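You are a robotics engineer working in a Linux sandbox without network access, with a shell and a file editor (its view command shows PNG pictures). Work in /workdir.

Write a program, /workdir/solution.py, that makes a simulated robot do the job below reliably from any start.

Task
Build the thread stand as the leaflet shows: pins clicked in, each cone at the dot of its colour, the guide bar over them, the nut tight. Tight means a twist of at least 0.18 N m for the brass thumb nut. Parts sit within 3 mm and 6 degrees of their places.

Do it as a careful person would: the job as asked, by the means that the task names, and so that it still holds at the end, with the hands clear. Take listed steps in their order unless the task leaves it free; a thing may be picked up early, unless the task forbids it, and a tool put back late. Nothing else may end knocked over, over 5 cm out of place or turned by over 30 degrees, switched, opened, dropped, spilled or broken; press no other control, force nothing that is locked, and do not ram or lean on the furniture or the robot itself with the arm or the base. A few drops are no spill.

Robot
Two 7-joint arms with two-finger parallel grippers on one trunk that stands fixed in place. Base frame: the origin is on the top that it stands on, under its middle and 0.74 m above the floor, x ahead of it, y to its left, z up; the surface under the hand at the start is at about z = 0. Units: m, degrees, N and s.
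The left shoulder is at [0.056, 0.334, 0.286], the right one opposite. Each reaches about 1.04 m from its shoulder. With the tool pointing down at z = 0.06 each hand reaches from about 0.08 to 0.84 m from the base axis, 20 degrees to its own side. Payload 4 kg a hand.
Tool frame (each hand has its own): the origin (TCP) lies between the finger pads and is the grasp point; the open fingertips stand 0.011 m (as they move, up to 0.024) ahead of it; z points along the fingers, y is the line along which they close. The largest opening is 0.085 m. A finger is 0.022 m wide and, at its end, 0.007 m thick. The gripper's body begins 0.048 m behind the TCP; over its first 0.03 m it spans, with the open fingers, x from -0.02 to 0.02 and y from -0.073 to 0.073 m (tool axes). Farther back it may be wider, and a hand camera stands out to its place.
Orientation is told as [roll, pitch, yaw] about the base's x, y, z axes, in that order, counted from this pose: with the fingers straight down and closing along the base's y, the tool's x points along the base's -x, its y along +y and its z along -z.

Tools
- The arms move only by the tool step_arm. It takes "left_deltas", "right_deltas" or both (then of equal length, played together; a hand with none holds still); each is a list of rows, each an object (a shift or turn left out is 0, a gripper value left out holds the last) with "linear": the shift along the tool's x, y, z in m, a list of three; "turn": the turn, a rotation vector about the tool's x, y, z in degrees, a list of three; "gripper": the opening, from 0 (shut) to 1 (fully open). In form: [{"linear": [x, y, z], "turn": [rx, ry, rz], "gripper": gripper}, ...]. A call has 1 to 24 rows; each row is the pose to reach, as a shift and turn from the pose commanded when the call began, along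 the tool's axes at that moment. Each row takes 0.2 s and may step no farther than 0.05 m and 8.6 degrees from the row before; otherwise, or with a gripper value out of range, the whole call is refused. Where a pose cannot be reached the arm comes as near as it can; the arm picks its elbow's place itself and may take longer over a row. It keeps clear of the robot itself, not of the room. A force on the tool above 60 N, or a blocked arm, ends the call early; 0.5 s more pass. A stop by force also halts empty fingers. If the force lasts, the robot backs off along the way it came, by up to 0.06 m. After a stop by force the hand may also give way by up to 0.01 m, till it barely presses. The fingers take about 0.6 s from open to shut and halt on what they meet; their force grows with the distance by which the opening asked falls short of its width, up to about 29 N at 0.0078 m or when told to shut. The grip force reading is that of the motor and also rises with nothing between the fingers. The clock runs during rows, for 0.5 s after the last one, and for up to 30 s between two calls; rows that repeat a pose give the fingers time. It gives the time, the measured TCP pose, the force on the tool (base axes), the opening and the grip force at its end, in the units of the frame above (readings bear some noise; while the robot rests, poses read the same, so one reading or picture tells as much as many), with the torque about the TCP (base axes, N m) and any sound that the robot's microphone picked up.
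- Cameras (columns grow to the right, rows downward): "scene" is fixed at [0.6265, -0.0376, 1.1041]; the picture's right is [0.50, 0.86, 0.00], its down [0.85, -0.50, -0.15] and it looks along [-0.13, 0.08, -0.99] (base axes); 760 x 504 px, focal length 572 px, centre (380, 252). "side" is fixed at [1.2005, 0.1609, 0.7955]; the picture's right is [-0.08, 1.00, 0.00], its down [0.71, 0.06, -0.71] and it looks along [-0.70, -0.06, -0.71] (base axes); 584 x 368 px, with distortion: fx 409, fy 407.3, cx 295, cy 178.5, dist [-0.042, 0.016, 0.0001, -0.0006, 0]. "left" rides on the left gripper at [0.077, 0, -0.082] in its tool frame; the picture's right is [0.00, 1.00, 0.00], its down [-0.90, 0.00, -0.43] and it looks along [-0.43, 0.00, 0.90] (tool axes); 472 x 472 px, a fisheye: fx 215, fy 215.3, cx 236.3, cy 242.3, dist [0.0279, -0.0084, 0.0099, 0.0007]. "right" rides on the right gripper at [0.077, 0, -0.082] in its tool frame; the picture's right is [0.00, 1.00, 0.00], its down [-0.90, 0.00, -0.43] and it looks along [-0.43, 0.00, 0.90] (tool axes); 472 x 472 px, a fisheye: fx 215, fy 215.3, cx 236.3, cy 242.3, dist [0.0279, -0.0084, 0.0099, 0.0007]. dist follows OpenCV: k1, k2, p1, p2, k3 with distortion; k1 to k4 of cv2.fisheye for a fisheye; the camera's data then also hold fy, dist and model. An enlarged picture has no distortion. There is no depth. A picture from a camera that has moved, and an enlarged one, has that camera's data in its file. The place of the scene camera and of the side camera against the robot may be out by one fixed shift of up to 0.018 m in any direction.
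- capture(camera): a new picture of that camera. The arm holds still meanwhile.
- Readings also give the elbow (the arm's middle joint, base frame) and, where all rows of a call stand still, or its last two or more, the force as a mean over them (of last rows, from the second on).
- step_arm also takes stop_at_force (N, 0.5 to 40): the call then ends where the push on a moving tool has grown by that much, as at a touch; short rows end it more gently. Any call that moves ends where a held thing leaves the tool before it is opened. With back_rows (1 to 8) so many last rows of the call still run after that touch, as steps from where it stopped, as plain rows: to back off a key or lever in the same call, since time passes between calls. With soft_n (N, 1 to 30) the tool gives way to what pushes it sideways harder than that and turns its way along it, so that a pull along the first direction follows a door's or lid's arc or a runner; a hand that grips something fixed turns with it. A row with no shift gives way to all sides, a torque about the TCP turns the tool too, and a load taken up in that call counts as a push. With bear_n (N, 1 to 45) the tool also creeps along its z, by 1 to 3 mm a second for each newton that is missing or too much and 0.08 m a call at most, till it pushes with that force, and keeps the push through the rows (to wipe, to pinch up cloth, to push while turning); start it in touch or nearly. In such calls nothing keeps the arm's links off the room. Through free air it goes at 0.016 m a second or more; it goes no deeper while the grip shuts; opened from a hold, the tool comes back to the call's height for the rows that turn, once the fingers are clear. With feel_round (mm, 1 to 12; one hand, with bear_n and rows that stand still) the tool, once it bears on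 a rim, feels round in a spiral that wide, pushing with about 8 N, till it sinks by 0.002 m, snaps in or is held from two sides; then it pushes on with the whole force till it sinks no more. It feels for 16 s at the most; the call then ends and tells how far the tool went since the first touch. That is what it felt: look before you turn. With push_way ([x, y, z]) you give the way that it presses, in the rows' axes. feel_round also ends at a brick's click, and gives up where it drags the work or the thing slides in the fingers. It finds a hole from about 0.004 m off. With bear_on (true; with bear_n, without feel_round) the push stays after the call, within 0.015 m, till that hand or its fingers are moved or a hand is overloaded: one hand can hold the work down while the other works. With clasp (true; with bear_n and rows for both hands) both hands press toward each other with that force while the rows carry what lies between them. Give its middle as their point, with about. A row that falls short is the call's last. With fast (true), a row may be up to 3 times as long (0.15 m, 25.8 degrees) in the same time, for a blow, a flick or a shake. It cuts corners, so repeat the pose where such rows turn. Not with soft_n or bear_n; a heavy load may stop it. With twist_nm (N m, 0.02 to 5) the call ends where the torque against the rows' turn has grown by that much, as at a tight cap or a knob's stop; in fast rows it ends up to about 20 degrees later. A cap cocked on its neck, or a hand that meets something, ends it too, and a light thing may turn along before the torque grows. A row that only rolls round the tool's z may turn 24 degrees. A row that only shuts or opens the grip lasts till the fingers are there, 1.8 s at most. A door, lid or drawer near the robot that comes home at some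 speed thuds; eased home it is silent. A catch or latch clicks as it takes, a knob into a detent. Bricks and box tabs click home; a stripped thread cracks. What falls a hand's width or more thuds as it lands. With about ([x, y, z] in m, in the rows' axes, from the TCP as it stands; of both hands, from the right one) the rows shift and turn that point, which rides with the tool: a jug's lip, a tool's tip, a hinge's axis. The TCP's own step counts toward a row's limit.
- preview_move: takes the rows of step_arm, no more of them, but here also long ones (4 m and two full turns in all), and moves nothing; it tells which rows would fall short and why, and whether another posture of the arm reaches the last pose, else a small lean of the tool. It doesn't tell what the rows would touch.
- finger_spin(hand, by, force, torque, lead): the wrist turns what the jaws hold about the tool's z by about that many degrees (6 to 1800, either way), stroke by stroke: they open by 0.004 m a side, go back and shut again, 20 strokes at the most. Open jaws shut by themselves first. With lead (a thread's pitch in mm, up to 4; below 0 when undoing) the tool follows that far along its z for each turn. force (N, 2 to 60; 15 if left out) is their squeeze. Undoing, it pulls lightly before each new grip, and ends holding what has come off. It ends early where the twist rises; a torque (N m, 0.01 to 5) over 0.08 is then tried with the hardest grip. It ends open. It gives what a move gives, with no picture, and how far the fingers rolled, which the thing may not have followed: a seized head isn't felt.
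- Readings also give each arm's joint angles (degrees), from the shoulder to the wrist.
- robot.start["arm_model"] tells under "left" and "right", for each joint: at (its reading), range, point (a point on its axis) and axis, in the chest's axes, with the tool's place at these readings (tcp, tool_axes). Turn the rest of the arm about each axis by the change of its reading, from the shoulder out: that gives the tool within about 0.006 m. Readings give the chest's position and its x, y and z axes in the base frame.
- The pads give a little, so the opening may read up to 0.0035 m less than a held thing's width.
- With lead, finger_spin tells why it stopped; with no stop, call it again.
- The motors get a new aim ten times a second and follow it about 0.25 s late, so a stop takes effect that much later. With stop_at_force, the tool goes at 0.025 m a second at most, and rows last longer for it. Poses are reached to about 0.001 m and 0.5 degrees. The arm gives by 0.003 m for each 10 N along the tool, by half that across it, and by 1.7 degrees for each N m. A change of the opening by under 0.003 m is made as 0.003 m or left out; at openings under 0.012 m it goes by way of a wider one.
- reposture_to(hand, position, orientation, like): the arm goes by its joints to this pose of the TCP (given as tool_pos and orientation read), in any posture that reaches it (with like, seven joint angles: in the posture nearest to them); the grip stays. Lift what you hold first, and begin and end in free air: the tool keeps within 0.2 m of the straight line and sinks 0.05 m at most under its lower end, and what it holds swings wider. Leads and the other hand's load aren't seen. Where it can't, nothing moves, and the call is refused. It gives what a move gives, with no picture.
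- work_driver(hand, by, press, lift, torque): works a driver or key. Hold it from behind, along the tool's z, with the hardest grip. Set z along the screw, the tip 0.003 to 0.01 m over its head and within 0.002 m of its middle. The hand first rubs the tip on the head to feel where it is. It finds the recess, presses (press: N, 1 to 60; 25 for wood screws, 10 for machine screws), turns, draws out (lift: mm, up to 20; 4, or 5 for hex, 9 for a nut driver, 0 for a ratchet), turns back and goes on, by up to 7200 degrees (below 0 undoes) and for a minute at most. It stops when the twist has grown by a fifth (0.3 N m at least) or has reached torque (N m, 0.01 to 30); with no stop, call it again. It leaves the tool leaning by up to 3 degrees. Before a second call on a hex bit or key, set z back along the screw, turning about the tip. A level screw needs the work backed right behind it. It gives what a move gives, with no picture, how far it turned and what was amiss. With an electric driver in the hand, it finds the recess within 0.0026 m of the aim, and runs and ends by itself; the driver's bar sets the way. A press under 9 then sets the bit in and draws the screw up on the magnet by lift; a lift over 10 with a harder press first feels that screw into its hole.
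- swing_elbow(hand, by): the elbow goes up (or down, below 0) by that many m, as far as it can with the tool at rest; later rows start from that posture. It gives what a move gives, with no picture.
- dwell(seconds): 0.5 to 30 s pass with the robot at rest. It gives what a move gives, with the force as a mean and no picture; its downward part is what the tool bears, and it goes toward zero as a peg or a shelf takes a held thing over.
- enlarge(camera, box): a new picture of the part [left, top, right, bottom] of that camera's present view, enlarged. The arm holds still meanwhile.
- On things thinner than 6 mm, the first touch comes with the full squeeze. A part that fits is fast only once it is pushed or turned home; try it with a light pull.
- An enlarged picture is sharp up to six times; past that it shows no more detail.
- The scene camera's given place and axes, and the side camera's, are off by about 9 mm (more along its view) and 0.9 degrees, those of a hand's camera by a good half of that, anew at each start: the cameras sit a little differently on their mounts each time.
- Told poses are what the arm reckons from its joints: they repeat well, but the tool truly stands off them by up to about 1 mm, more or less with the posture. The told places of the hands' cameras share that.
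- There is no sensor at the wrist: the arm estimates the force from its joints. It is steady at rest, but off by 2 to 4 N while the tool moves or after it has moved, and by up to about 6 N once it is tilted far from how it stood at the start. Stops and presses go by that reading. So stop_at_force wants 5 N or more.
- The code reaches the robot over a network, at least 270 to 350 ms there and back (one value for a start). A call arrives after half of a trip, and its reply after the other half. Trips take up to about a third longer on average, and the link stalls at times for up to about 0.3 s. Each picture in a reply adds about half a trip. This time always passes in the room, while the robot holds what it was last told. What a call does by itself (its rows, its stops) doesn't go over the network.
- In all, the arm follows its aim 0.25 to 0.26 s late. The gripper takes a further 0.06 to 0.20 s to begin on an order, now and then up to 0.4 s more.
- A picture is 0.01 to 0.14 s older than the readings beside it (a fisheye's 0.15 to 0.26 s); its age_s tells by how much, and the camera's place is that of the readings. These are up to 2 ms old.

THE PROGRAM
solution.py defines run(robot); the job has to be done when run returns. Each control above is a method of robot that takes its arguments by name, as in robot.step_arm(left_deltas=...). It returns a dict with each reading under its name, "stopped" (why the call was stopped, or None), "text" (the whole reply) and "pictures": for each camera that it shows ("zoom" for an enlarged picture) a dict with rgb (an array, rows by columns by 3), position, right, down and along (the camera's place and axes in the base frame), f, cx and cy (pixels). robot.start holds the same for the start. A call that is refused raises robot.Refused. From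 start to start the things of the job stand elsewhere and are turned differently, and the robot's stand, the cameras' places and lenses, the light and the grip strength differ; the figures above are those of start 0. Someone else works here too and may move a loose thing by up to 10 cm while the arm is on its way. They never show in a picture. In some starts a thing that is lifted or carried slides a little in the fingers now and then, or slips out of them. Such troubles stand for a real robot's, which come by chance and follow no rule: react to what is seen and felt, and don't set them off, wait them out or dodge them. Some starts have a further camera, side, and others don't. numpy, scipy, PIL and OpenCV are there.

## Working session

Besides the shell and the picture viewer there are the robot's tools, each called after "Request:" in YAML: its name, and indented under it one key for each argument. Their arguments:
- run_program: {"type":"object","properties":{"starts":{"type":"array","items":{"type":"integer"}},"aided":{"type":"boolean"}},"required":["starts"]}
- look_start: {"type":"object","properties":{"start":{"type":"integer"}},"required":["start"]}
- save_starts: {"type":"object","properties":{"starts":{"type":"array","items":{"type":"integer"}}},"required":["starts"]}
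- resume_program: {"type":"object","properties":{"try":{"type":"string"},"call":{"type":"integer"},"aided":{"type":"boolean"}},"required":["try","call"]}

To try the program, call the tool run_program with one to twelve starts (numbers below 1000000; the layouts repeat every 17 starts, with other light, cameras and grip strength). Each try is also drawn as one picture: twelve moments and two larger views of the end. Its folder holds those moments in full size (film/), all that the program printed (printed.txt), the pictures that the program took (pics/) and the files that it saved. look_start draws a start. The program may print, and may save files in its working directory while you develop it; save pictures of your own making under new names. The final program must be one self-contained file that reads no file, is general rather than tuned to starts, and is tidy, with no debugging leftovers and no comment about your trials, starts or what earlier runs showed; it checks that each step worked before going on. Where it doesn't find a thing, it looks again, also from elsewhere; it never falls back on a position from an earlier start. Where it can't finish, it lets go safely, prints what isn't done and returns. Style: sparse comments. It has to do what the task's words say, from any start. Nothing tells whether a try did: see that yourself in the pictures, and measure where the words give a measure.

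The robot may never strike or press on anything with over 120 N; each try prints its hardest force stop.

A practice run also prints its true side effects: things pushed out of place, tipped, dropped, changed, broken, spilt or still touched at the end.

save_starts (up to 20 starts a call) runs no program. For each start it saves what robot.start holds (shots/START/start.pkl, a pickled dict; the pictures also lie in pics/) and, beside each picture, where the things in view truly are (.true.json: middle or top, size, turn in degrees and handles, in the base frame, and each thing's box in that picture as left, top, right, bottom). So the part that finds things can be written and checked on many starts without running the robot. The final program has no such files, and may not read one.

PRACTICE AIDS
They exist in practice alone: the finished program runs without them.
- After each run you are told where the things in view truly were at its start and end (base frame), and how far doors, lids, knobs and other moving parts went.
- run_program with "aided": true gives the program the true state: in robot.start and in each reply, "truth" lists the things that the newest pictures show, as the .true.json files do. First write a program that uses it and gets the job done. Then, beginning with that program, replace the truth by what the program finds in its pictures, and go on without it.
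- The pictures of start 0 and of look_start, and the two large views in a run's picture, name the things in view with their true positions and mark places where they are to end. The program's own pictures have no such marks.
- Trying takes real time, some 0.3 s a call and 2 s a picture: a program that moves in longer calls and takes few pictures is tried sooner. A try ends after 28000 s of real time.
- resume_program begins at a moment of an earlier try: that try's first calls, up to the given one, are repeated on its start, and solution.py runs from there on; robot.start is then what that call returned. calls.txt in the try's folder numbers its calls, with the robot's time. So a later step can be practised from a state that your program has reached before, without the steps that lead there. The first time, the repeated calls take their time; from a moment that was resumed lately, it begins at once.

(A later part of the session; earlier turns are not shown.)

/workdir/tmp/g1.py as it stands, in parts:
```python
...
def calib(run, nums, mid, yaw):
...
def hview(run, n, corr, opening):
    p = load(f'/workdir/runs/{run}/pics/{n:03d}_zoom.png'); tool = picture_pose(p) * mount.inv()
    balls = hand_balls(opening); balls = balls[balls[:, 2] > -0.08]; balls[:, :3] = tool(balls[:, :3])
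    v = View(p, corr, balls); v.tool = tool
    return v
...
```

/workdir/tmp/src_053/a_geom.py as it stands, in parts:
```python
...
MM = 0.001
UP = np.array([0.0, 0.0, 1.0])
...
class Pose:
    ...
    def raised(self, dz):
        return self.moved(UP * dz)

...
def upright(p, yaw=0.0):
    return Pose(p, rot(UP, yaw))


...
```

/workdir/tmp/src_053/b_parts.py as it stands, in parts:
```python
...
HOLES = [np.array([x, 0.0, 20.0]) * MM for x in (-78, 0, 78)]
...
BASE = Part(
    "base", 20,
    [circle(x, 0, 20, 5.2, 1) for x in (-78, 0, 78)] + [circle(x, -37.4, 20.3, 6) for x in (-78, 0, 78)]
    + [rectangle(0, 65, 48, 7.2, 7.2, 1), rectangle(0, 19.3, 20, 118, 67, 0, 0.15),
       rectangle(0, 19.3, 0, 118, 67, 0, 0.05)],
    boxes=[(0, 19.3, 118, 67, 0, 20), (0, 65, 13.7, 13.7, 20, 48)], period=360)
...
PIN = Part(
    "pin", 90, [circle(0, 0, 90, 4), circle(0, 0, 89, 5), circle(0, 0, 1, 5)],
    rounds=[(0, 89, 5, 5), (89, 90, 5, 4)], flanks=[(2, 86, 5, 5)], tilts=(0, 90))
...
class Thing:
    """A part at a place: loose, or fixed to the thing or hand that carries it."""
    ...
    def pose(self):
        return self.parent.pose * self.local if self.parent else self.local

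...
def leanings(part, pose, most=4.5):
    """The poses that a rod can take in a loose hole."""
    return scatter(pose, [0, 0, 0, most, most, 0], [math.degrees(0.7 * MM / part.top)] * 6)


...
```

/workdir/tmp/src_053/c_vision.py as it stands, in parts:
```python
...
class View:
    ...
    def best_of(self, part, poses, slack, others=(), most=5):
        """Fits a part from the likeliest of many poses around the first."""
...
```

```bash
cd /workdir && cat src/c_vision.py | sed -n 1,300p
```

```text
def picture_pose(picture):
    axes = np.array([picture["right"], picture["down"], picture["along"]], float).T
    return Pose(picture["position"], Rotation.from_matrix(axes).as_matrix())


def lens(picture, points):
    """Pixels of points given in the camera's own frame."""
    x, y, z = np.moveaxis(points, -1, 0)
    if picture.get("model") == "fisheye":
        r = np.hypot(x, y) + 1e-12
        angle = np.arctan2(r, z)
        scale = angle * np.polyval([*picture["dist"][3::-1], 1], angle ** 2) / r
    else:
        scale = 1 / np.maximum(z, 1e-4)
    fx, fy = picture["f"], picture.get("fy", picture["f"])
    return np.stack([picture["cx"] + fx * x * scale, picture["cy"] + fy * y * scale], -1)


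def apart(part, a, b):
    """How far a part moves at most from one pose to the other."""
    return np.linalg.norm(a(part.balls[:, :3]) - b(part.balls[:, :3]), axis=1).max()


def edge_field(rgb):
    """The direction of the sharp edges, as vectors at twice their angle."""
    gx, gy = (cv2.Sobel(rgb, cv2.CV_32F, *order) / 8 for order in ((1, 0), (0, 1)))
    power = (gx * gx + gy * gy).sum(-1)
    ridge = np.maximum(np.sqrt(power) - cv2.GaussianBlur(np.sqrt(power), (0, 0), 2), 0)
    weight = ridge / (ridge + 0.8) / (power + 1)
    return np.dstack([(gx * gx - gy * gy).sum(-1), 2 * (gx * gy).sum(-1)]) * weight[..., None]


def patch_field(part, rgb, cell):
    """Where the picture shows thread or brass, or else grey patches no wider than the part."""
    r, g, b = np.moveaxis(rgb, -1, 0)
    if part in (CONE, NUT):
        vivid = np.maximum(np.hypot(2 * r - g - b, math.sqrt(3) * (g - b)), 3 * (g - b)) / (r + g + b + 1)
        patch = np.clip((vivid - 0.45) / 0.15, 0, 1)
    else:
        disc = cv2.getStructuringElement(cv2.MORPH_ELLIPSE, (int((2 * part.radius + 0.01) / cell) | 1,) * 2)
        patch = np.tanh(cv2.morphologyEx(b - r / 2, cv2.MORPH_TOPHAT, disc) / 20)
    return np.dstack([patch, 0 * patch]).astype(np.float32)


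def patch_stencil(part):
    """Points in and around a lying part, weighted for and against, the ends most."""
    points = np.array(list(itertools.product([0], np.arange(-40, 41) * MM, np.arange(-10, 260) * MM)))
    gap = part.distance(points)
    weight = np.where(abs(points[:, 2] - part.middle[2]) > part.middle[2] - 0.025, 3, 1)
    inside, around = weight * (gap < -MM), weight * (gap > 1.5 * MM) * (gap < 7 * MM)
    values = inside / inside.sum() - around / around.sum()
    return points[values != 0], np.c_[values, 0 * values][values != 0]


class Fit:
    """seen: the share of a part that nothing hides; support: the share of that which the picture bears out."""

    def __init__(self, pose, support=0.0, seen=0.0):
        self.pose, self.support, self.seen = pose, support, seen
        self.seen_at, self.colour = pose, None

    def good(self, support=0.7, seen=0.3):
        return self.support >= support and self.seen >= seen


class View:
    """A picture with its camera's corrected place; balls are the fingers that block it."""

    def __init__(self, picture, correction=np.zeros(6), balls=()):
        self.picture, self.balls = picture, balls
        self.tool = None
        self.told = picture_pose(picture)
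        self.camera = self.told.nudged(correction)
        self.rgb = cv2.GaussianBlur(np.asarray(picture["rgb"], np.float32), (0, 0), 0.6)

    def project(self, points):
        return lens(self.picture, self.camera.inv()(points))

    def onto_table(self, points):
        """Where the lines of sight through these points meet the table."""
        rays = points - self.camera.p
        return points - rays * points[..., 2:] / rays[..., 2:]

    def pixel(self, point):
        return max(self.camera.inv()(point)[2], 0.02) / self.picture["f"]

    def shows(self, points, border=4):
        uv = self.project(points)
        return ((uv > border) & (uv < np.array(self.rgb.shape[1::-1]) - border)).all(-1)

    def sample(self, uv):
        flat = (uv.reshape(-1, uv.shape[-2], 2) - 0.5).astype(np.float32)
        colours = [ndimage.map_coordinates(self.rgb[..., k], flat[..., ::-1].transpose(2, 0, 1), order=1,
                                           mode="nearest") for k in range(3)]
        return np.stack(colours, -1).reshape(*uv.shape[:-1], 3)

    def colour(self, pose, edges):
        points = pose(edges[:, :3])
        return np.median(self.sample(self.project(points)[None])[0], axis=0)

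    def unblocked(self, points):
        """Which points lie in the picture and not behind the fingers."""
        rays = points - self.camera.p
        free, lengths, rays = self.shows(points), np.linalg.norm(rays, axis=-1), unit(rays)
        for *centre, radius in self.balls:
            offset = centre - self.camera.p
            along = rays @ offset
            free &= (along > lengths) | (offset @ offset - along ** 2 > (radius + 0.7 * MM) ** 2)
        return free

    def free(self, points, own, others):
        """Which points nothing hides."""
        rays = unit(self.camera.p - points)
        steps = np.r_[1, 2, 3.5, 5, 7, np.arange(10, 130, 4), np.arange(130, 280, 6)] * MM
        march = points[:, None] + rays[:, None] * steps[:, None]
        free = self.unblocked(points) & (own.distance(march) > -0.25 * MM).all(1)
        low, high = march[..., :2].min((0, 1)), march[..., :2].max((0, 1))
        for other in others:
            reach = other.part.radius + other.part.top * math.sin(math.radians(other.pose.tilt)) + 0.01
            if (other.pose.p[:2] > low - reach).all() and (other.pose.p[:2] < high + reach).all():
                free &= (other.distance(march) > np.minimum(1.5 * MM, 0.2 * steps) - 0.5 * MM).all(1)
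        return free

    def find_edges(self, points, tangents, polarity, reach):
        """Looks across each edge; gives the pixels found, the normals and which were found."""
        uv = self.project(points)
        along = unit(self.project(points + tangents * 1e-4) - uv)
        normal = np.c_[-along[:, 1], along[:, 0]]
        offsets = np.arange(-math.ceil(2 * reach) - 3, math.ceil(2 * reach) + 3.5) / 2
        strip = uv[:, None, None] + np.array([-1.2, 0, 1.2])[:, None, None] * along[:, None, None]
        colours = self.sample(strip + offsets[:, None] * normal[:, None, None])
        across = (colours[:, :, 4:] - colours[:, :, :-4]).mean(1) / 2
        sideways = np.linalg.norm(colours[:, 2, 2:-2] - colours[:, 0, 2:-2], axis=-1) / 2.4
        size = np.linalg.norm(across, axis=-1)
        strength = np.where(polarity[:, None] == 0, size, across.sum(-1) / math.sqrt(3) * polarity[:, None])
        offsets = offsets[2:-2]
        peak = (strength[:, 1:-1] >= strength[:, :-2]) & (strength[:, 1:-1] > strength[:, 2:])
        peak &= (strength[:, 1:-1] > 2.5) & (sideways[:, 1:-1] < 0.6 * size[:, 1:-1] + 0.7)
        merit = peak * np.sqrt(abs(strength[:, 1:-1])) * np.exp(-0.7 * (offsets[1:-1] / reach) ** 2)
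        rows, best = np.arange(len(uv)), merit.argmax(1) + 1
        a, b, c = (strength[rows, best + k] for k in (-1, 0, 1))
        offset = offsets[best] + 0.25 * np.clip((c - a) / np.maximum(2 * b - a - c, 1e-6), -1, 1)
        return uv + normal * offset[:, None], normal, merit.max(1) > 0

    def fit(self, part, pose, slack, reach=4 * MM, others=()):
        """Fits a part's edges. slack: how far it may be off along (m) and about (degrees) its axes."""
        slack = np.maximum(np.r_[slack[:3], np.radians(slack[3:])], 1e-6)
        step, pixel = np.zeros(6), self.pixel(pose(part.middle))
        reach = max(reach / pixel, 2.5)
        for stage, span in enumerate((reach, reach * 0.6, max(reach / 3, 2), max(reach / 6, 1.5), 1.5)):
            now = pose.nudged(step)
            if stage in (0, 2):
                edges = part.edges_from(now.inv()(self.camera.p))
                total = edges[:, 7].sum()
                riders = [Thing(t.part, now * t.local) if t.stands_in(part) else t for t in others]
                edges = edges[self.free(now(edges[:, :3]), Thing(part, now), riders)]
                if len(edges) < 8:
                    return Fit(pose)
            found, normal, valid = self.find_edges(now(edges[:, :3]), edges[:, 3:6] @ now.R.T, edges[:, 6], span)

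            def misses(x):
                return ((self.project(pose.nudged(x)(edges[:, :3])) - found) * normal).sum(1)

            miss = misses(step)
            slopes = np.array([(misses(step + d) - miss) / 1e-5 for d in np.eye(6) * 1e-5]).T
            change = np.zeros(6)
            for scale in np.maximum(span * np.array([1, 0.5, 0.3, 0.25, 0.25]), 0.5):
                weight = valid * edges[:, 7] / (1 + ((miss + slopes @ change) / scale) ** 2) ** 2 / (2 * scale) ** 2
                normal_matrix = slopes.T @ (slopes * weight[:, None]) + np.diag(slack ** -2)
                change = -np.linalg.solve(normal_matrix, slopes.T @ (weight * miss) + step / slack ** 2)
            step += change
        hit = valid & (abs(misses(step)) < max(1.0, 0.3 * MM / pixel))
        weight = edges[:, 7]
        return Fit(pose.nudged(step), weight[hit].sum() / weight.sum(), weight.sum() / total)

    def rank(self, edges, shifts, turns, blur):
        """How well the edges match the picture at each of many poses."""
        field = cv2.GaussianBlur(edge_field(self.rgb), (0, 0), blur)
        scores = []
        for first in range(0, len(shifts), 2000):
            p, R = shifts[first:first + 2000], turns[first:first + 2000]
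            points = np.einsum("nij,kj->nki", R, edges[:, :3]) + p[:, None]
            tangents = np.einsum("nij,kj->nki", R, edges[:, 3:6])
            uv = self.project(points)
            tx, ty = np.moveaxis(unit(self.project(points + tangents * 1e-4) - uv), -1, 0)
            seen = cv2.remap(field, (uv - 0.5).astype(np.float32), None, cv2.INTER_LINEAR)
            scores.append((seen[..., 0] * (ty * ty - tx * tx) - seen[..., 1] * 2 * tx * ty) @ edges[:, 7])
        return np.concatenate(scores) / edges[:, 7].sum()

    def best_of(self, part, poses, slack, others=(), most=5):
        """Fits a part from the likeliest of many poses around the first."""
        edges = part.edges_from(poses[0].inv()(self.camera.p))
        edges = edges[self.free(poses[0](edges[:, :3]), Thing(part, poses[0]), others)]
        if len(edges) < 8:
            return Fit(poses[0])
        blur = max(1.0, 0.5 * MM / self.pixel(poses[0](part.middle)))
        scores = self.rank(edges, np.array([p.p for p in poses]), np.array([p.R for p in poses]), blur)
        starts = []
        for i in np.argsort(-scores)[:200]:
            if len(starts) < most and all(apart(part, poses[i], other) > 2.5 * MM for other in starts):
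                starts.append(poses[i])
        return max((self.fit(part, pose, slack, 1.5 * MM, others) for pose in starts), key=lambda f: f.support)

    def candidates(self, part, guess, radius, swing, most):
        """Likely poses: the guess, shifted by up to the radius and spun by up to the swing.
        A standing part is matched by the edges of its top, a lying one by its patch of colour."""
        lying, centre = guess.lying, guess(part.middle)
        z = centre[2] if lying else guess.p[2] + part.top
        extent = np.linalg.norm((guess(part.balls[:, :3]) - centre)[:, :2], axis=1).max()
        step, swing = min(6, 0.16 / extent), min(swing, 180 if lying else part.period / 2)
        fine = max(0.8 * self.pixel([*centre[:2], z]), 0.4 * MM)
        shrink = max(1, round(min(extent / 40, 1.8 * MM) / fine))
        cell = fine * shrink
        size = cv2.getOptimalDFTSize(int(2 * (radius + extent) / cell) + 24)
        axis = (np.arange(size * shrink) - (size // 2 + 0.5) * shrink + 0.5) * fine
        grid = np.stack(np.broadcast_arrays(centre[0] + axis[None], centre[1] + axis[:, None], z), -1)
        uv = (self.project(grid) - 0.5).astype(np.float32)
        flat = cv2.remap(self.rgb, uv[..., 0], uv[..., 1], cv2.INTER_LINEAR, borderMode=cv2.BORDER_REPLICATE)
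        shrunk = partial(cv2.resize, dsize=(size, size), interpolation=cv2.INTER_AREA)
        if lying:
            field = patch_field(part, shrunk(flat), cell) * self.unblocked(grid[::shrink, ::shrink])[..., None]
            points, values = patch_stencil(part)
        else:
            field = shrunk(edge_field(flat) * self.shows(grid, 1)[..., None])
            field = cv2.GaussianBlur(field, (0, 0), 1.1) - cv2.GaussianBlur(field, (0, 0), 6)
            edges = part.edges[abs(part.edges[:, 2] - part.top) < MM]
            points = edges[:, :3]
        spectrum = cv2.dft(field, flags=cv2.DFT_COMPLEX_OUTPUT)
        best, best_spin = np.zeros((size, size), np.float32), np.zeros((size, size))
        for spin in np.linspace(-swing, swing, 1 + 2 * math.ceil(swing / step)):
            pose = guess.spun(spin, centre)
            if not lying:
                tx, ty, _ = pose.R @ edges[:, 3:6].T
                values = np.c_[ty * ty - tx * tx, -2 * tx * ty] / len(edges)
            x, y, _ = np.round((pose(points) - centre) / cell).astype(int).T
            stencil = np.zeros((size, size, 2), np.float32)
            np.add.at(stencil, (y % size, x % size), values)
            product = cv2.mulSpectrums(spectrum, cv2.dft(stencil, flags=cv2.DFT_COMPLEX_OUTPUT), 0, conjB=True)
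            score = cv2.idft(product, flags=cv2.DFT_SCALE)[..., 0]
            best_spin[score > best] = spin
            best = np.maximum(best, score)
        axis = (np.arange(size) - size // 2) * cell
        best *= np.hypot(axis[None], axis[:, None]) <= radius
        peaks = best == ndimage.maximum_filter(best, int((40 if lying else 6) * MM / cell) | 1)
        ranked = sorted(zip(*np.nonzero(peaks & (best > max(0.025, 0.45 * best.max())))), key=lambda ij: -best[ij])
        return [Fit(guess.spun(best_spin[i, j], centre).moved([axis[j], axis[i], 0]), best[i, j], 1.0)
                for i, j in ranked[:most]]

    def fit_fallen(self, part, pose, others):
        """Fits a part that may rest with one side higher."""
        middle = pose * Pose(part.middle)
        if pose.lying:
            poses = scatter(middle, [0, 6 * MM, 8 * MM, 21, 15, 0], [MM, 1.5 * MM, 2 * MM, 3, 5, 1])
            slack = [5 * MM, 3 * MM, 4 * MM, 3, 5, 0]
        else:
            poses = scatter(middle, [4 * MM, 4 * MM, 0, 16, 16, 3], [2 * MM] * 3 + [4, 4, 1.5])
            slack = [3 * MM, 3 * MM, 8 * MM, 4, 4, 2]
        return self.best_of(part, [p * Pose(-part.middle) for p in poses], slack, others, 2)


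HUES = {"red": 0, "yellow": 48, "green": 130, "blue": 220}


def name_colour(shares):
    r, g, b = shares
    hue = heading([2 * r - g - b, math.sqrt(3) * (g - b)])
    return "black" if np.ptp(shares) < 0.23 else min(HUES, key=lambda name: abs(wrap(hue - HUES[name])))


def cone_colour(view, pose):
    """The thread's colour against the white of the core."""
    return name_colour(view.colour(pose, circle(0, 0, 91, 16.5)) / (view.colour(pose, circle(0, 0, 105, 9.6)) + 1))


def dot_colours(view, pose):
    """The dots' colours against the grey of the plate."""
    ratios = [view.colour(pose, circle(*dot / MM, 3)) / (view.colour(pose, circle(*dot / MM, 8.3)) + 1) for dot in DOTS]
    return tuple(name_colour(ratio / ratio.max()) for ratio in ratios)


def amid_wood(view, thing, others):
    """A hand's camera shows the table on both sides of a thing, except where known things hide it."""
    radius, top = thing.part.radius / MM, thing.part.top / MM
    for side in (-1, 1):
        ends = [((0, y, 0), (0, y, top)) if thing.pose.lying else ((-20, y, top), (20, y, top))
                for y in side * (radius + np.array([7, 14, 21]))]
        points = view.onto_table(thing.pose(np.vstack([line(a, b, count=12)[:, :3] for a, b in ends])))
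        r, _, b = view.sample(view.project(points)[None])[0].T
        hidden = view.unblocked(points) & ~view.free(points, thing, others)
        if np.mean(hidden | (r > 1.43 * b)) < 0.65:
            return False
    return True


def looks_right(view, part, pose):
    """Tells a part from a chance match of edges by its shades."""
    def shade(shape, *sizes):
        return view.colour(pose, shape(*sizes))
```

```bash
cd /workdir && cat > tmp/h120.py <<'EOF'
exec(open('/workdir/tmp/g1.py').read())
run='053_start120'
corr, base = calib(run, [15,18,20,25,30,33,35,38], (0.389,0.134), 84)
B = Thing(BASE, base)
seat = upright(base(HOLES[0] - UP*14*MM), base.yaw)
print('seat', seat.p/MM)
for n in (71,85,89,92,95,100,103,108,111,116,119):
    v = hview(run, n, corr, 0.032)
    for dz in (0,3*MM):
        f = v.best_of(PIN, leanings(PIN, seat.raised(dz), 4), [0.5*MM,0.5*MM,2*MM,1,1,0], [B], 3)
        print(n, dz, f'sup {f.support:.2f} seen {f.seen:.2f} foot', ((f.pose.p-seat.p)/MM).round(1), 'top', ((f.pose([0,0,PIN.top])-seat([0,0,PIN.top]))/MM).round(1))
EOF
python tmp/h120.py; sed -n 1,330p src/e_cell.py | grep -n "def refind" -A45
```

```text
8 corr [ 0.3  -1.91 -0.34] [0.28 0.17 0.17] base [407.   132.42   0.19] 84.27819037643553
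seat [399.22  54.81   6.19]
71 0 sup 0.88 seen 0.70 foot [-0.   0.3  0.3] top [0.3 0.2 0.3]
71 0.003 sup 0.88 seen 0.70 foot [0.1 0.3 1.1] top [-0.1  0.   1.1]
85 0 sup 0.89 seen 0.70 foot [ 0.  -0.   0.2] top [-2.3  2.1  0.2]
85 0.003 sup 0.89 seen 0.69 foot [0.1 0.  1.1] top [-2.6  1.9  1. ]
89 0 sup 0.81 seen 0.70 foot [ 0.   0.  -0.1] top [-2.5  2.3 -0.2]
89 0.003 sup 0.88 seen 0.70 foot [-0.   0.1  1.6] top [-2.6  1.4  1.5]
92 0 sup 0.75 seen 0.70 foot [-0.   0.1  0. ] top [-2.6  2.1 -0. ]
92 0.003 sup 0.75 seen 0.70 foot [-0.   0.1  1.6] top [-2.7  1.3  1.6]
95 0 sup 0.83 seen 0.72 foot [0.1 0.  0.4] top [-2.4  2.   0.4]
95 0.003 sup 0.78 seen 0.72 foot [0.1 0.2 1.5] top [-2.5  0.7  1.4]
100 0 sup 0.81 seen 0.70 foot [0.1 0.1 0.4] top [-2.3  1.9  0.4]
100 0.003 sup 0.80 seen 0.70 foot [0.1 0.1 2. ] top [-1.9  1.2  2. ]
103 0 sup 0.87 seen 0.71 foot [0.  0.1 0.4] top [-2.3  1.6  0.4]
103 0.003 sup 0.88 seen 0.72 foot [-0.1  0.2  1.6] top [-1.4  0.3  1.6]
108 0 sup 0.75 seen 0.70 foot [-0.   0.1  0.2] top [-2.1  1.8  0.2]
108 0.003 sup 0.75 seen 0.70 foot [-0.1  0.1  1.4] top [-1.5  1.6  1.4]
111 0 sup 0.86 seen 0.72 foot [-0.1 -0.1  0.3] top [-2.7  2.   0.2]
111 0.003 sup 0.86 seen 0.72 foot [-0.2  0.   1.5] top [-1.3  1.6  1.5]
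116 0 sup 0.84 seen 0.70 foot [ 0.  -0.1 -0.1] top [-2.4  1.8 -0.1]
116 0.003 sup 0.83 seen 0.70 foot [-0.  -0.   1.5] top [-1.6  2.1  1.5]
119 0 sup 0.76 seen 0.72 foot [ 0.  -0.3 -0.2] top [-2.5  1.5 -0.2]
119 0.003 sup 0.51 seen 0.68 foot [-0.  -0.1  2.6] top [-6.  -0.   2.4]
286:    def refind(self, arm, thing, support=0.0):
287-        """Finds a loose thing close to where it was, from where the hand is."""
288-        view = arm.look(thing.points, 0.03)
289-        fits = self.match(view, thing.part, thing.pose, 0.03, 18 if thing.pose.lying else 8, self.others(thing))
290-        if not fits or fits[0].support < support:
291-            return False
292-        thing.put(fits[0].pose)
293-        thing.colour = fits[0].colour or thing.colour
294-        if thing.part in CAPS and not thing.pose.lying:
295-            self.plumb(view, thing)
296-        return True
297-
298-    def plumb(self, view, rod):
299-        """A standing rod is found by its cap; its flanks tell whether it stands free or sticks in a hole."""
300-        part, cap = rod.part, rod.pose([0, 0, rod.part.top])
301-        sight = (view.camera.p - cap) / (view.camera.p - cap)[2]
302-        groups = [[rod.pose]]
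303-        bores = [(flat.pose(mouth), depth) for flat in self.flats(part) for mouth, depth in BORES[flat.part]]
304-        for mouth, depth in bores:
305-            tops = [cap + sight * (mouth[2] + part.top - sink - cap[2]) for sink in np.arange(2 * MM, depth, MM)]
306-            poses = [Pose(top, tipping(top - mouth) @ rod.pose.R) * Pose(-UP * part.top) for top in tops]
307-            groups.append([pose for pose in poses if pose.tilt < 20])
308-        fits = [view.best_of(part, poses, [0.5 * MM] * 3 + [0.5] * 3, self.others(rod), 3) for poses in groups if poses]
309-        best = max(fits, key=lambda fit: fit.support)
310-        if best.good(0.5, 0.3):
311-            rod.put(best.pose)
312-
313-    def calibrate(self, arm):
314-        """Finds how the hand's camera truly sits, from views of the base."""
315-        base, first = self.base, self.base.pose
316-        centre = base.pose([0, 0.014, PLATE_TOP])
317-        outward = centre[:2] - arm.kin.shoulder[:2]
318-        spot = arm.kin.shoulder[:2] + unit(outward) * np.clip(np.linalg.norm(outward), 0.36, 0.58)
319-        bearing = arm.bearing(spot)
320-        poses = [tool_pose([*spot, 0.29], bearing + turn) for turn in (180, 290)]
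321-        poses += [tool_pose([*spot, 0.185], bearing + turn) for turn in (300, 180, 60)]
322-        poses += [tool_pose([*spot, 0.29], bearing + 70)]
323-        poses += [arm.aim(centre + rot(UP, bearing) @ [along, 0, 0], 0.33, bearing + turn, 22)
324-                  for along, turn in ((-0.06, 110), (0.07, 150))]
325-        sights = []
326-        for pose in poses:
327-            lifted = [pose.raised(rise) for rise in (0, 0.04, 0.08, 0.14)]
328-            lifted = [pose for pose in lifted if arm.margin(pose) > 4 and arm.clearance([pose], FULL_OPEN)[0] > 0.03]
329-            if not lifted:
330-                continue
```

```bash
cd /workdir && python - <<'EOF'
import cv2, numpy as np, glob
for run in ('053_start124','053_start122'):
    fs = sorted(glob.glob(f'runs/{run}/film/*.png'))
    a = cv2.imread(fs[1],0).astype(np.float32); print(a.shape)
    if run.endswith('124'): box=(slice(130,190),slice(480,600))
    else: continue
    for f in fs:
        b = cv2.imread(f,0).astype(np.float32)
        print(f, np.round(cv2.phaseCorrelate(a[box],b[box])[0],2))
EOF
```

```text
(400, 640)
runs/053_start124/film/00_0s.png [-0.2  -0.09]
runs/053_start124/film/01_57s.png [-0. -0.]
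runs/053_start124/film/02_88s.png [0.01 0.01]
runs/053_start124/film/03_115s.png [0.02 0.17]
runs/053_start124/film/04_148s.png [0.02 0.16]
runs/053_start124/film/05_187s.png [0.01 0.18]
runs/053_start124/film/06_259s.png [0.04 0.28]
runs/053_start124/film/07_322s.png [0.09 0.36]
runs/053_start124/film/08_404s.png [0.1  0.36]
runs/053_start124/film/09_500s.png [0.09 0.35]
runs/053_start124/film/10_617s.png [0.1  0.35]
runs/053_start124/film/11_860s.png [0.21 0.66]
(400, 640)
```

```bash
cd /workdir && sed -n 1,286p src/e_cell.py
```

```text
KIT = {BASE: 1, BAR: 1, CONE: 4, HOLDER: 3, BLOCK: 1, NUT: 1}
BASE_MARKS = np.array([*HOLES, *DOTS, SOCKET])
SCENE_TILES = ((0.45, 0.12), (0.25, -0.1), (0.68, 0.34), (0.25, 0.25), (0.6, -0.1), (0.55, 0.5), (0.8, 0.1))
SWEEP = ((0.45, 0.15), (0.25, 0.25), (0.45, 0.4), (0.7, 0.5), (0.7, 0.25), (0.55, -0.05), (0.3, -0.2), (0.2, 0.0))


class Cell:
    """The robot and what is known of the table."""

    def __init__(self, robot):
        self.robot, self.reply = robot, robot.start
        self.scene = View(robot.start["pictures"]["scene"])
        self.things, self.ground, self.fence, self.rest = [], [], None, None
        self.berth, self.clearing = 0.06, (np.zeros(2), -9.0)
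        self.heard = ""
        self.dot_votes, self.mirages = [], []
        self.arms = [Arm(self, hand) for hand in HANDS]

    def call(self, name, **arguments):
        try:
            reply = getattr(self.robot, name)(**arguments)
        except self.robot.Refused as refusal:
            raise Trouble(f"{name} was refused: {refusal}") from None
        if "left_tool_pos" in reply:
            self.reply = reply
            self.heard += "".join(line for line in reply["text"].splitlines() if line.startswith("heard"))
        return reply

    def enlarge(self, camera, wide, pixels, pad):
        size = np.array(wide.rgb.shape[1::-1])
        low, high = pixels.min(0) - pad, pixels.max(0) + pad
        half = np.minimum(size * max(((high - low) / size).max(), 1 / 6), size) / 2
        middle = np.clip((low + high) / 2, half, size - half)
        box = np.r_[middle - half, middle + half].round().astype(int).tolist()
        return self.call("enlarge", camera=camera, box=box)["pictures"]["zoom"]

    def all(self, part):
        return [thing for thing in self.things if thing.part is part]

    @property
    def base(self):
        return self.all(BASE)[0]

    def others(self, thing):
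        return [other for other in self.things if other is not thing and not other.lost]

    def note_ground(self):
        self.ground = [thing.middle[:2] for thing in self.things]
        self.ground += [mark[:2] for base in self.all(BASE) for mark in base.pose(BASE_MARKS)]
        self.fence = ConvexHull(self.ground, qhull_options="QJ").equations if len(self.ground) > 3 else None

    def beyond(self, points):
        """How far points lie outside the ground that the kit was found on."""
        return (points[..., :2] @ self.fence[:, :2].T + self.fence[:, 2]).max(-1)

    def unknown_distance(self, points):
        """Outside that ground and the clearing round a stray part, things as tall as the leaflet may stand."""
        if self.fence is None:
            return points[..., 2] - 0.27
        centre, radius = self.clearing
        outside = np.minimum(self.beyond(points), np.linalg.norm(points[..., :2] - centre, axis=-1) - radius)
        return np.maximum(points[..., 2] - 0.27, 0.87 * (0.06 + 0.55 * points[..., 2] - outside))

    def room(self, thing, points):
        """The room that a thing would have to spare at these points."""
        gaps = [other.distance(points) for other in self.others(thing)] + [0.07 - 4 * self.beyond(points)]
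        return np.min(gaps + [np.linalg.norm(points - self.rest, axis=-1) - 0.07], 0)

    def free_places(self, thing, tilt):
        """Poses for a thing on the emptiest parts of the table, and the room that each has."""
        low, high = np.min(self.ground, 0), np.max(self.ground, 0)
        spots = np.array(list(itertools.product(*(np.arange(a, b, 0.03) for a, b in zip(low, high)), [0.015])))
        places = [thing.part.resting(spot, 0, tilt).spun(yaw, spot)
                  for spot in spots[np.argsort(-self.room(thing, spots))[:40]] for yaw in range(0, 360, 30)]
        return places, self.room(thing, np.array([place(thing.part.balls[::3, :3]) for place in places])).min(1)

    def lift_hands(self):
        rises = {arm: arm.pose.R.T @ UP * max(0, 0.42 - arm.pose.p[2]) for arm in self.arms}
        self.call("step_arm", **{f"{arm.hand}_deltas": [{"linear": (rise * k / 10).tolist()} for k in range(1, 11)]
                                 for arm, rise in rises.items()})
        for arm in self.arms:
            arm.track()
            arm.park()

    def make_way(self, arm):
        for other in self.arms:
            if other is not arm:
                other.park()

    def overlook(self, centre, distance, arms):
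        """Takes a camera to a new place above a point; gives its arm, or None where none gets there."""
        options = []
        for arm, turn, lean in itertools.product(arms, range(30, 360, 50), (22, 0, -12)):
            pose = arm.aim(centre, distance, arm.bearing(centre) + turn, lean)
            margin, (shift, swing) = arm.margin(pose), pose.gap(arm.pose)
            if margin > 5 and arm.clearance([pose], FULL_OPEN)[0] > 0.03 and (shift > 0.15 or swing > 60):
                options.append((min(margin, 25) + 20 * arm.calibrated + lean / 3, arm, pose))
        for _, arm, pose in sorted(options, key=lambda option: -option[0])[:3]:
            with suppress(Trouble):
                self.make_way(arm)
                arm.travel(pose, None if arm.held else FULL_OPEN)
                return arm
        return None

    def hand_views(self, places=SWEEP, radii=(0.22,)):
        """Views of these places, each with the middle and radius of what it covers."""
        for x, y, *_ in places:
            centre = np.r_[x, y, 0.03]
            arm = self.overlook(centre, 0.46, [arm for arm in self.arms if arm.held] or self.arms)
            for radius in radii if arm else ():
                yield arm.look(centre, radius), centre, 1.2 * radius

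    def scene_views(self):
        for arm in self.arms:
            if not arm.held:
                arm.park()
        scene = self.scene
        for x, y in SCENE_TILES:
            centre = np.r_[x, y, 0.03]
            picture = self.enlarge("scene", scene, scene.project([centre]), 0.24 / scene.pixel(centre))
            yield View(picture, np.r_[(scene.told.inv() * scene.camera).p, 0, 0, 0]), centre, 0.36

    def flats(self, part):
        """The things on which a part may have come to rest."""
        return [] if part in (BASE, BLOCK) else self.all(BASE) + self.all(BLOCK)

    def level(self, part, points):
        """The height of the top under each point."""
        levels = np.zeros(points.shape[:-1])
        for flat in self.flats(part):
            *_, top = flat.part.boxes[0]
            over = flat.distance(points * [1, 1, 0] + UP * top / 2) < -2 * MM
            levels = np.where(over, top, levels)
        return levels

    def settle(self, view, part, pose):
        """The pose, along the line of sight, in which a part rests on what is under it.
        One that hangs in the balance over an edge keeps its tilt."""
        if pose.upended:
            return self.settle(view, part, pose * OVER) * OVER
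        mark = part.middle if pose.lying else part.middle * [1, 1, 0] + UP * part.top
        seen = place = pose(mark)
        sight = (view.camera.p - seen) / (view.camera.p - seen)[2]
        for _ in range(2):
            if pose.lying:
                poses = [part.resting(place, 0, tilt).spun(heading(pose.R[:, 2]), place)
                         for tilt in part.tilts[-1] + np.arange(-30, 31, 2)]
                points = np.array([p(part.keel) for p in poses])
                rises = (self.level(part, points) - points[..., 2]).max(1)
                poses = [p.raised(rise) for p, rise in zip(poses, rises)]
                rests = [min(poses, key=lambda p: p(mark + UP * share * part.top)[2]) for share in (0, -0.09, 0.09)]
                rest = min(rests, key=lambda p: abs(p.tilt - pose.tilt))
            else:
                level = self.level(part, place)
                if part is BAR and (view.tool is None or abs(pose.p[2] - REST_TOP) < abs(pose.p[2] - level)):
                    level = REST_TOP
                rest = part.resting(place, level).spun(pose.yaw, place)
            place = seen + sight * (rest(mark) - seen)[2]
        return rest.moved(place - rest(mark))

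    def fit_rod(self, view, part, pose, others):
        """Fits a lying rod, level or tipped over an edge."""
        tipped = [pose * Pose(part.middle, rot((0, 1, 0), turn)) * Pose(-part.middle) for turn in (0, -25, 25)]
        rests = {round(rest.tilt): rest for rest in (self.settle(view, part, p) for p in tipped)}
        shifts = [scatter(rest, [0, MM, 8 * MM, 0, 0, 0], [0.5 * MM] * 6) for rest in rests.values()]
        fits = [view.best_of(part, poses, [0, MM, 2 * MM, 1, 0, 0], others, 3) for poses in shifts]
        return max(fits, key=lambda fit: fit.support).pose

    def match(self, view, part, guess, radius, swing, others, rough=False, most=4):
        """Parts of a kind that rest about as guessed, the best first; rough allows for a camera that is out."""
        depth = (0.01 if part.radius > 0.05 else 3 * MM) if rough else MM
        slack = [5 * MM, 5 * MM, depth, rough, rough, 3 if part.period else 0]
        fits, guess = [], guess * OVER if guess.upended else guess
        for fit in view.candidates(part, guess, radius, swing, most) + [Fit(guess)]:
            pose = self.settle(view, part, fit.pose)
            if not pose.lying:
                shapes = [CAPS.get(part, part)] + [part] * (part in CAPS and not rough)
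                reach = (4 if part.radius > 0.05 else 1.5) * MM
                fit = max((view.fit(shape, pose, slack, reach, others) for shape in shapes), key=lambda f: f.support)
                if part is NUT and view.tool:
                    fit = max(fit, view.fit(part, pose * OVER, slack, 2 * reach, others), key=lambda f: f.support)
            elif part in CAPS:
                pose = self.fit_rod(view, part, fit.pose, others)
                ridge = pose(line((-8, 0, 0), (-8, 0, part.top / MM))[:, :3])
                fit = Fit(pose, fit.support, view.free(ridge, Thing(part, pose), others).mean() ** 3)
            else:
                ways = [self.settle(view, part, pose.spun(turn, pose(part.middle))) for turn in (0, 180)[:1 + rough]]
                fit = max((view.fit_fallen(part, way, others) for way in ways), key=lambda f: f.support)
            if rough and part in (BLOCK, BAR) and 0.4 < fit.support < 0.8:
                poses = scatter(fit.pose, [6 * MM, 4 * MM, 0.016, 0, 0, 1], [MM, MM, 4 * MM, 1, 1, 0.5])
                fit = max(fit, view.best_of(part, poses, slack, others, 2), key=lambda f: f.support)
            if part is BAR and view.tool and 0.3 < fit.support < 0.8:
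                tilted = view.fit_fallen(part, fit.pose, others)
                fit = tilted if tilted.support > fit.support + 0.1 else fit
            if fit.seen > 0.25 and fit.support > 0.62 and looks_right(view, part, fit.pose):
                fit.colour = cone_colour(view, fit.pose) if part is CONE and not pose.lying else None
                if part is not BAR or fit.pose.tilt < 4:
                    fit.pose = self.settle(view, part, fit.pose)
                if not self.taken(view, Thing(part, fit.pose), others):
                    fits.append(fit)
        return sorted(fits, key=lambda fit: -fit.support)

    def taken(self, view, thing, known):
        """Whether a known thing is in that place or, for a standing rod, anywhere behind its cap."""
        part, cap = thing.part, thing.pose([0, 0, thing.part.top])
        behind = np.linspace(cap, view.onto_table(cap), 40 if part in CAPS and not thing.pose.lying else 0)
        rivals = [t for t in known if t not in self.flats(part) and not t.stands_in(part)]
        near = 3 * MM if part in CAPS and thing.pose.lying else 8 * MM
        return any(rival.distance(thing.middle) < near or (rival.distance(behind) < 2 * MM).any() for rival in rivals)

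    def spot(self, view, part, centre, radius, known, tilt=0):
        """Parts of a kind in a wide view, other than the known things."""
        found = []
        guess = part.resting(centre, REST_TOP if part is BAR else 0, tilt)
        for fit in self.match(view, part, guess, radius, 180, known, True, 20 if part in CAPS else 12):
            thing = Thing(part, fit.pose, colour=fit.colour)
            whole = not part.period or view.shows(thing.points).all()
            doubtful = (tilt or part in CAPS) and not (view.tool and amid_wood(view, thing, known))
            if fit.good(0.62 if tilt else 0.72, 0.35) and whole and not doubtful and not self.taken(view, thing, found):
                found.append(thing)
        return found

    @property
    def lacking(self):
        return {part: count - len(self.all(part)) for part, count in KIT.items() if len(self.all(part)) < count}

    def survey(self, views):
        """Goes through the views until the kit is complete."""
        for view, centre, radius in views:
            for part, count in self.lacking.items():
                found = self.spot(view, part, centre, radius, self.things)[:count]
                self.things += found
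                if found and part is BLOCK:
                    self.things += [Thing(PIN, Pose(seat), found[0]) for seat in PIN_SEATS]
                    self.things += [Thing(MAST, Pose(MAST_SEAT), found[0])]
                    self.orient(view, found[0])
            self.note_ground()
            if not self.lacking:
                return

    def orient(self, view, block):
        """Tells the two ends of the block apart by what stands in it."""
        def support(pose):
            block.put(pose)
            riders = [thing for thing in self.things if thing.parent is block]
            slack = [2 * MM, 2 * MM, MM, 0.5, 0.5, 0]
            fits = [view.best_of(t.part, shiftings(t.pose, 4, 0), slack, self.others(t), 2) for t in riders]
            return sum(fit.support * fit.seen for fit in fits)

        block.put(max([block.pose, block.pose * upright([0, 0, 0], 180)], key=support))

    def finds(self, view, centre, radius, thing, nests):
        """Where a view shows a thing: in one of its nests, or standing or lying in the open."""
        part, others = thing.part, self.others(thing)
        for nest in nests if view.tool else ():
            poses = leanings(part, nest.pose) if part in CAPS else shiftings(nest.pose, 2, 3)
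            fit = view.best_of(CAPS.get(part, part), poses, [0.5 * MM] * 3 + [0.2] * 3, others, 3)
            if fit.good(0.75, 0.35) and (part not in CAPS or looks_right(view, part, fit.pose)):
                yield nest
        for tilt in part.tilts if view.tool else (0,):
            yield from self.spot(view, part, centre, radius, others, tilt)

    def seek(self, thing, nests=()):
        """Finds a thing that is no longer where it was; places that misled twice are passed over."""
        if not thing.lost and (thing.pose.lying or thing.part in CAPS):
            self.mirages.append(thing.middle)
        nearby = self.hand_views([thing.middle] * 2, (0.08, 0.19) if thing.part in CAPS else (0.19,))

        def doubt(found):
            toppled = found.part not in CAPS and found.pose.lying and not found.pose.upended
            return found.parent is None, toppled, np.linalg.norm((found.middle - centre)[:2])

        for view, centre, radius in itertools.chain(nearby, self.scene_views(), self.hand_views()):
            for found in sorted(self.finds(view, centre, radius, thing, nests), key=doubt):
                misled = sum(np.linalg.norm(found.middle - mirage) < 0.02 for mirage in self.mirages)
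                if found.colour in (thing.colour, None) and misled < 2 and self.beyond(found.middle) < 0.25:
                    thing.put(found.pose, found.parent)
                    if thing.part is BLOCK:
                        self.orient(view, thing)
                    return
        self.mirages = []
        raise Trouble(f"the {thing} is nowhere to be seen")

    def refind(self, arm, thing, support=0.0):
```

```bash
cd /workdir && cat src/d_arm.py
```

```text
FULL_OPEN = 0.085
TRUNK_RADIUS = 0.06
SHOULDER_RADIUS = 0.08
FOREARM_RADIUS = 0.05


class Arm:
    def __init__(self, cell, hand):
        self.cell, self.hand = cell, hand
        self.kin = Kinematics(cell.reply, hand)
        self.wide = View(cell.reply["pictures"][hand])
        self.mounts = [self.pose.inv() * self.wide.told]
        self.mount = self.mounts[0]
        self.correction = np.zeros(6)
        self.calibrated = False
        self.held, self.width = None, 0.0
        self.commanded, self.agreed = self.pose, 1
        self.shunned = []

    def reading(self, name):
        return np.array(self.cell.reply[f"{self.hand}_{name}"], float)

    @property
    def pose(self):
        turn = Rotation.from_euler("xyz", self.reading("orientation"), degrees=True)
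        return Pose(self.reading("tool_pos"), turn.as_matrix() @ TOOL_DOWN)

    @property
    def opening(self):
        return float(np.clip(self.reading("opening"), 0, FULL_OPEN))

    def bearing(self, point):
        return heading(np.array(point[:2]) - self.kin.shoulder[:2])

    def fingers(self, pose):
        balls = hand_balls(self.opening)
        balls = balls[balls[:, 2] > -0.08]
        return np.c_[pose(balls[:, :3]), balls[:, 3]]

    def clearance(self, poses, opening=None, skip=(), load=True):
        """For each pose, the least distance of the hand and its load from anything else; the other arm is parked."""
        balls = hand_balls(self.opening if opening is None else opening)
        if self.held and load:
            carried = self.held.part.balls.copy()
            carried[:, :3] = self.held.local(carried[:, :3])
            balls = np.vstack([balls, carried])
        points = np.concatenate([[pose(balls[:, :3]) for pose in poses], self.kin.forearms(poses)], 1)
        radii = np.r_[balls[:, 3], [FOREARM_RADIUS] * 3]
        gaps = np.minimum(points[..., 2], self.cell.unknown_distance(points))
        for centre, radius in (([0, 0], TRUNK_RADIUS), (self.kin.shoulder[:2] * [1, -1], SHOULDER_RADIUS)):
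            gaps = np.minimum(gaps, np.linalg.norm(points[..., :2] - centre, axis=-1) - radius)
        for thing in self.cell.others(self.held):
            if thing not in skip:
                corners = thing.points
                near = ((points > corners.min(0) - 0.12) & (points < corners.max(0) + 0.12)).all(-1)
                gaps[near] = np.minimum(gaps[near], thing.distance(points[near]))
        return (gaps - radii).min(1)

    def margin(self, pose):
        return self.kin.margin(self.kin.solve(pose))

    def merits(self, poses, opening, rise, skip=()):
        """How good tool poses are for joint room and clearance; below 0 where they won't do."""
        merits = np.full(len(poses), -999.0)
        for i, (pose, gap) in enumerate(zip(poses, self.clearance(poses, opening, skip, load=False))):
            margin = min(self.margin(pose), self.margin(pose.raised(rise))) if gap > 0.5 * MM else 0
            if margin > 3:
                fails = sum(math.dist(pose.p[:2], bad.p[:2]) < 0.04 and pose.gap(bad)[1] < 25 for bad in self.shunned)
                merits[i] = 100 + min(margin, 35) + min(gap, 0.02) * 1000 - 25 * min(fails, 3)
        return merits

    def track(self, asked=None):
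        """Rows count from the commanded pose, about which the readings scatter."""
        shift, turn = self.pose.gap(asked) if asked else (1, 0)
        self.agreed = min(self.agreed + 1, 4) if shift < 1.4 * MM and turn < 1 else 1
        self.commanded = (asked or self.pose).toward(self.pose, 1 / self.agreed)

    def act(self, name, **arguments):
        reply = self.cell.call(name, hand=self.hand, **arguments)
        self.track()
        return reply

    def play(self, poses, opening=None, **options):
        """Runs through the poses, a row each; True unless the robot stopped it."""
        for first in range(0, len(poses), 24):
            batch = poses[first:first + 24]
            steps = [self.commanded.inv() * pose for pose in batch]
            rows = [{"linear": step.p.round(6).tolist(), "turn": turn_of(step.R).round(4).tolist()} for step in steps]
            if opening is not None:
                rows[0]["gripper"] = float(np.clip(opening / FULL_OPEN, 0, 1))
            stopped = self.cell.call("step_arm", **{f"{self.hand}_deltas": rows}, **options)["stopped"]
            if any(any(row["linear"] + row["turn"]) for row in rows) or options:
                self.track(None if stopped or "bear_n" in options else batch[-1])
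            if self.held and (self.opening < 0.5 * self.width or "left the tool" in str(stopped)):
                thing, self.held = self.held, None
                thing.put(thing.pose, lost=True)
                raise Trouble(f"the {thing} slipped out of the fingers")
            if stopped:
                return False
        return True

    def slide(self, goal, step=0.02, **options):
        """A straight move."""
        start = self.commanded
        shift, turn = start.gap(goal)
        count = max(1, math.ceil(shift / step), math.ceil(turn / 7))
        return self.play([start.toward(goal, k / count) for k in range(1, count + 1)], **options)

    def reach(self, goal, step=0.02):
        """A straight move through free air, repeated if it falls short."""
        for _ in range(3):
            if self.slide(goal, step) and self.pose.gap(goal)[0] < 1.4 * MM and self.pose.gap(goal)[1] < 1:
                return
        raise Trouble(f"the {self.hand} arm did not get there")

    def creep(self, goal, step, force=10):
        """A straight move that ends at a touch; True if there was none."""
        return self.slide(goal, step, stop_at_force=force)

    def bear(self, force, rows=5, sway=0.0, **options):
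        """Presses down; swaying round frees a part that binds."""
        turns = np.repeat(range(0, 360, 45), 2) if sway else ()
        circuit = [self.commanded.moved(rot(UP, turn) @ [sway, 0, 0]) for turn in turns]
        down = self.commanded.R.T @ -UP
        return self.play(circuit + [self.commanded] * rows, bear_n=force, push_way=down.tolist(), **options)

    def grip(self, opening):
        self.play([self.commanded] * 2, opening)

    def route(self, goal, height, pull):
        """Up, across and down; pull draws the high part toward the middle of the reach and rights the hand."""
        start = self.commanded
        (yaw0, *tilt0), (yaw1, *tilt1) = split(start), split(goal)
        yaw0 += 360 * math.floor((self.bearing(start.p) - yaw0) / 360 + 1)
        yaw1 += 360 * math.floor((self.bearing(goal.p) - yaw1) / 360 + 1)
        corners = [np.r_[start.p, yaw0, tilt0], np.r_[goal.p, yaw1, tilt1]]
        if height:
            above = [np.r_[c[:2], max(c[2], height), c[3:]] for c in corners]
            for corner in above:
                outward = corner[:2] - self.kin.shoulder[:2]
                corner[:2] -= unit(outward) * pull * np.sign(np.linalg.norm(outward) - 0.45)
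                corner[4] *= max(0, 1 - pull / 0.1)
            corners[1:1] = above
        corners = np.array(corners)
        legs = np.diff(corners, axis=0)
        rows = np.maximum(np.linalg.norm(legs[:, :3], axis=1) / (0.03 if self.held else 0.042),
                          (np.hypot(legs[:, 3], legs[:, 4]) + abs(legs[:, 5])) / 7.5)
        marks = np.r_[0, np.cumsum(rows + 1e-6)]
        ramp = np.r_[0.3, 0.65, np.ones(max(0, math.ceil(marks[-1] - 1.9))), 0.65, 0.3]
        at = np.cumsum(ramp) / ramp.sum() * marks[-1]
        path = np.array([np.interp(at, marks, column) for column in corners.T]).T
        return [tool_pose(row[:3], *row[3:]) for row in path[:-1]] + [goal]

    def can_follow(self, path):
        joints = [self.kin.solve(pose) for pose in path]
        if min(map(self.kin.margin, joints)) < min(2, self.margin(self.pose) - 1):
            return False
        return all(a is None or b is None or abs(a - b).max() < 90 for a, b in zip(joints, joints[1:]))

    def travel(self, goal, opening=None):
        """Goes through free air by the lowest clear route. The elbow swings low while a steeply leaning hand turns,
        so such a turn is made high up and in stages."""
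        wide = max(self.opening, opening or 0)
        ends = self.clearance([self.pose, goal], wide)
        steep = min(self.pose.tilt, goal.tilt) < 140 and self.pose.gap(goal)[1] > 30
        lowest = min(self.pose.p[2], goal.p[2]) + 0.03
        heights = np.arange(0.33, 0.56, 0.03) if steep else [0, *np.arange(lowest, 0.56, 0.03)]
        best = None
        for pull, height in itertools.product((0, 0.05, 0.1, 0.15, 0.2), heights):
            path = self.route(goal, height, pull)
            way = np.array([[np.linalg.norm(pose.p - end.p) for end in (self.pose, goal)] for pose in path])
            wanted = np.minimum(self.cell.berth, (ends - 2 * MM + 0.12 * np.maximum(way - 0.03, 0)).min(1))
            lack = (wanted - self.clearance(path, wide)).max()
            if (best is None or lack < best[0]) and self.can_follow(path):
                best = lack, path
                if lack <= 0:
                    break
        if best is None or best[0] > 0.6 * self.cell.berth:
            self.shunned.append(goal)
            raise Trouble(f"the {self.hand} arm has no clear route")
        path = best[1] + [goal]
        stage = 5 if steep else len(path)
        for first in range(0, len(path), stage):
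            if not self.play(path[first:first + stage], opening):
                raise Trouble(f"the {self.hand} arm was stopped on its way")
            self.raise_elbow()
        if self.pose.gap(goal)[0] > 0.03 or self.pose.gap(goal)[1] > 15:
            raise Trouble(f"the {self.hand} arm did not get there")
        if self.agreed == 1:
            self.reach(goal)

    def raise_elbow(self):
        """Returns the elbow to the top, which the plans assume."""
        joints = self.kin.solve(self.pose)
        if joints is not None and np.linalg.norm(self.kin.forward(joints)[1][3] - self.reading("elbow")) > 0.06:
            self.act("swing_elbow", by=0.3)

    def unwind(self):
        """Passing close to the shoulder can leave the upper arm twisted round; parking undoes that."""
        if not self.held and abs(self.reading("joint angles")[2]) > 110:
            self.park()

    @property
    def park_pose(self):
        bearing = 55 * np.sign(self.kin.shoulder[1])
        return tool_pose([*(self.kin.shoulder + rot(UP, bearing) @ [0.4, 0, 0])[:2], 0.44], bearing + 180)

    def park(self):
        goal = self.park_pose
        if self.pose.gap(goal)[0] < 0.02:
            return
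        if self.pose.p[2] < 0.4:
            outward = self.pose.p[:2] - self.kin.shoulder[:2]
            spot = self.kin.shoulder[:2] + unit(outward) * np.clip(np.linalg.norm(outward), 0.3, 0.55)
            bearing = self.bearing(spot)
            self.travel(tool_pose([*spot, 0.42], bearing + np.clip((split(self.pose)[0] - bearing) % 360, 30, 330)))
        orientation = Rotation.from_matrix(goal.R @ TOOL_DOWN).as_euler("xyz", degrees=True)
        try:
            self.act("reposture_to", position=goal.p.tolist(), orientation=orientation.tolist(),
                     like=self.kin.solve(goal).tolist())
        except Trouble:
            self.travel(goal)

    def preview(self, pose):
        """The view that the camera would have from a tool pose, without its picture."""
        self.wide.camera, self.wide.balls = (pose * self.mount).nudged(self.correction), self.fingers(pose)
        return self.wide

    def look(self, points, border=0.012):
        """An enlarged picture of these points from the hand's camera."""
        wide, points = self.preview(self.pose), np.atleast_2d(points)
        pad = wide.picture["f"] * border / np.linalg.norm(points - wide.camera.p, axis=1).min()
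        picture = self.cell.enlarge(self.hand, wide, wide.project(points), pad)
        if len(self.mounts) < 30:
            self.mounts.append(self.pose.inv() * picture_pose(picture))
            turns = Rotation.from_matrix([m.R for m in self.mounts])
            self.mount = Pose(np.median([m.p for m in self.mounts], axis=0), turns.mean().as_matrix())
        view = View(picture, self.correction, wide.balls)
        view.tool = view.told * self.mount.inv()
        return view

    def aim(self, point, distance, yaw, lean):
        """The tool pose from which the camera looks straight at a point."""
        pose = tool_pose(point, yaw, lean)
        return pose.moved(-pose.R @ self.mount([0, 0, distance]))
```

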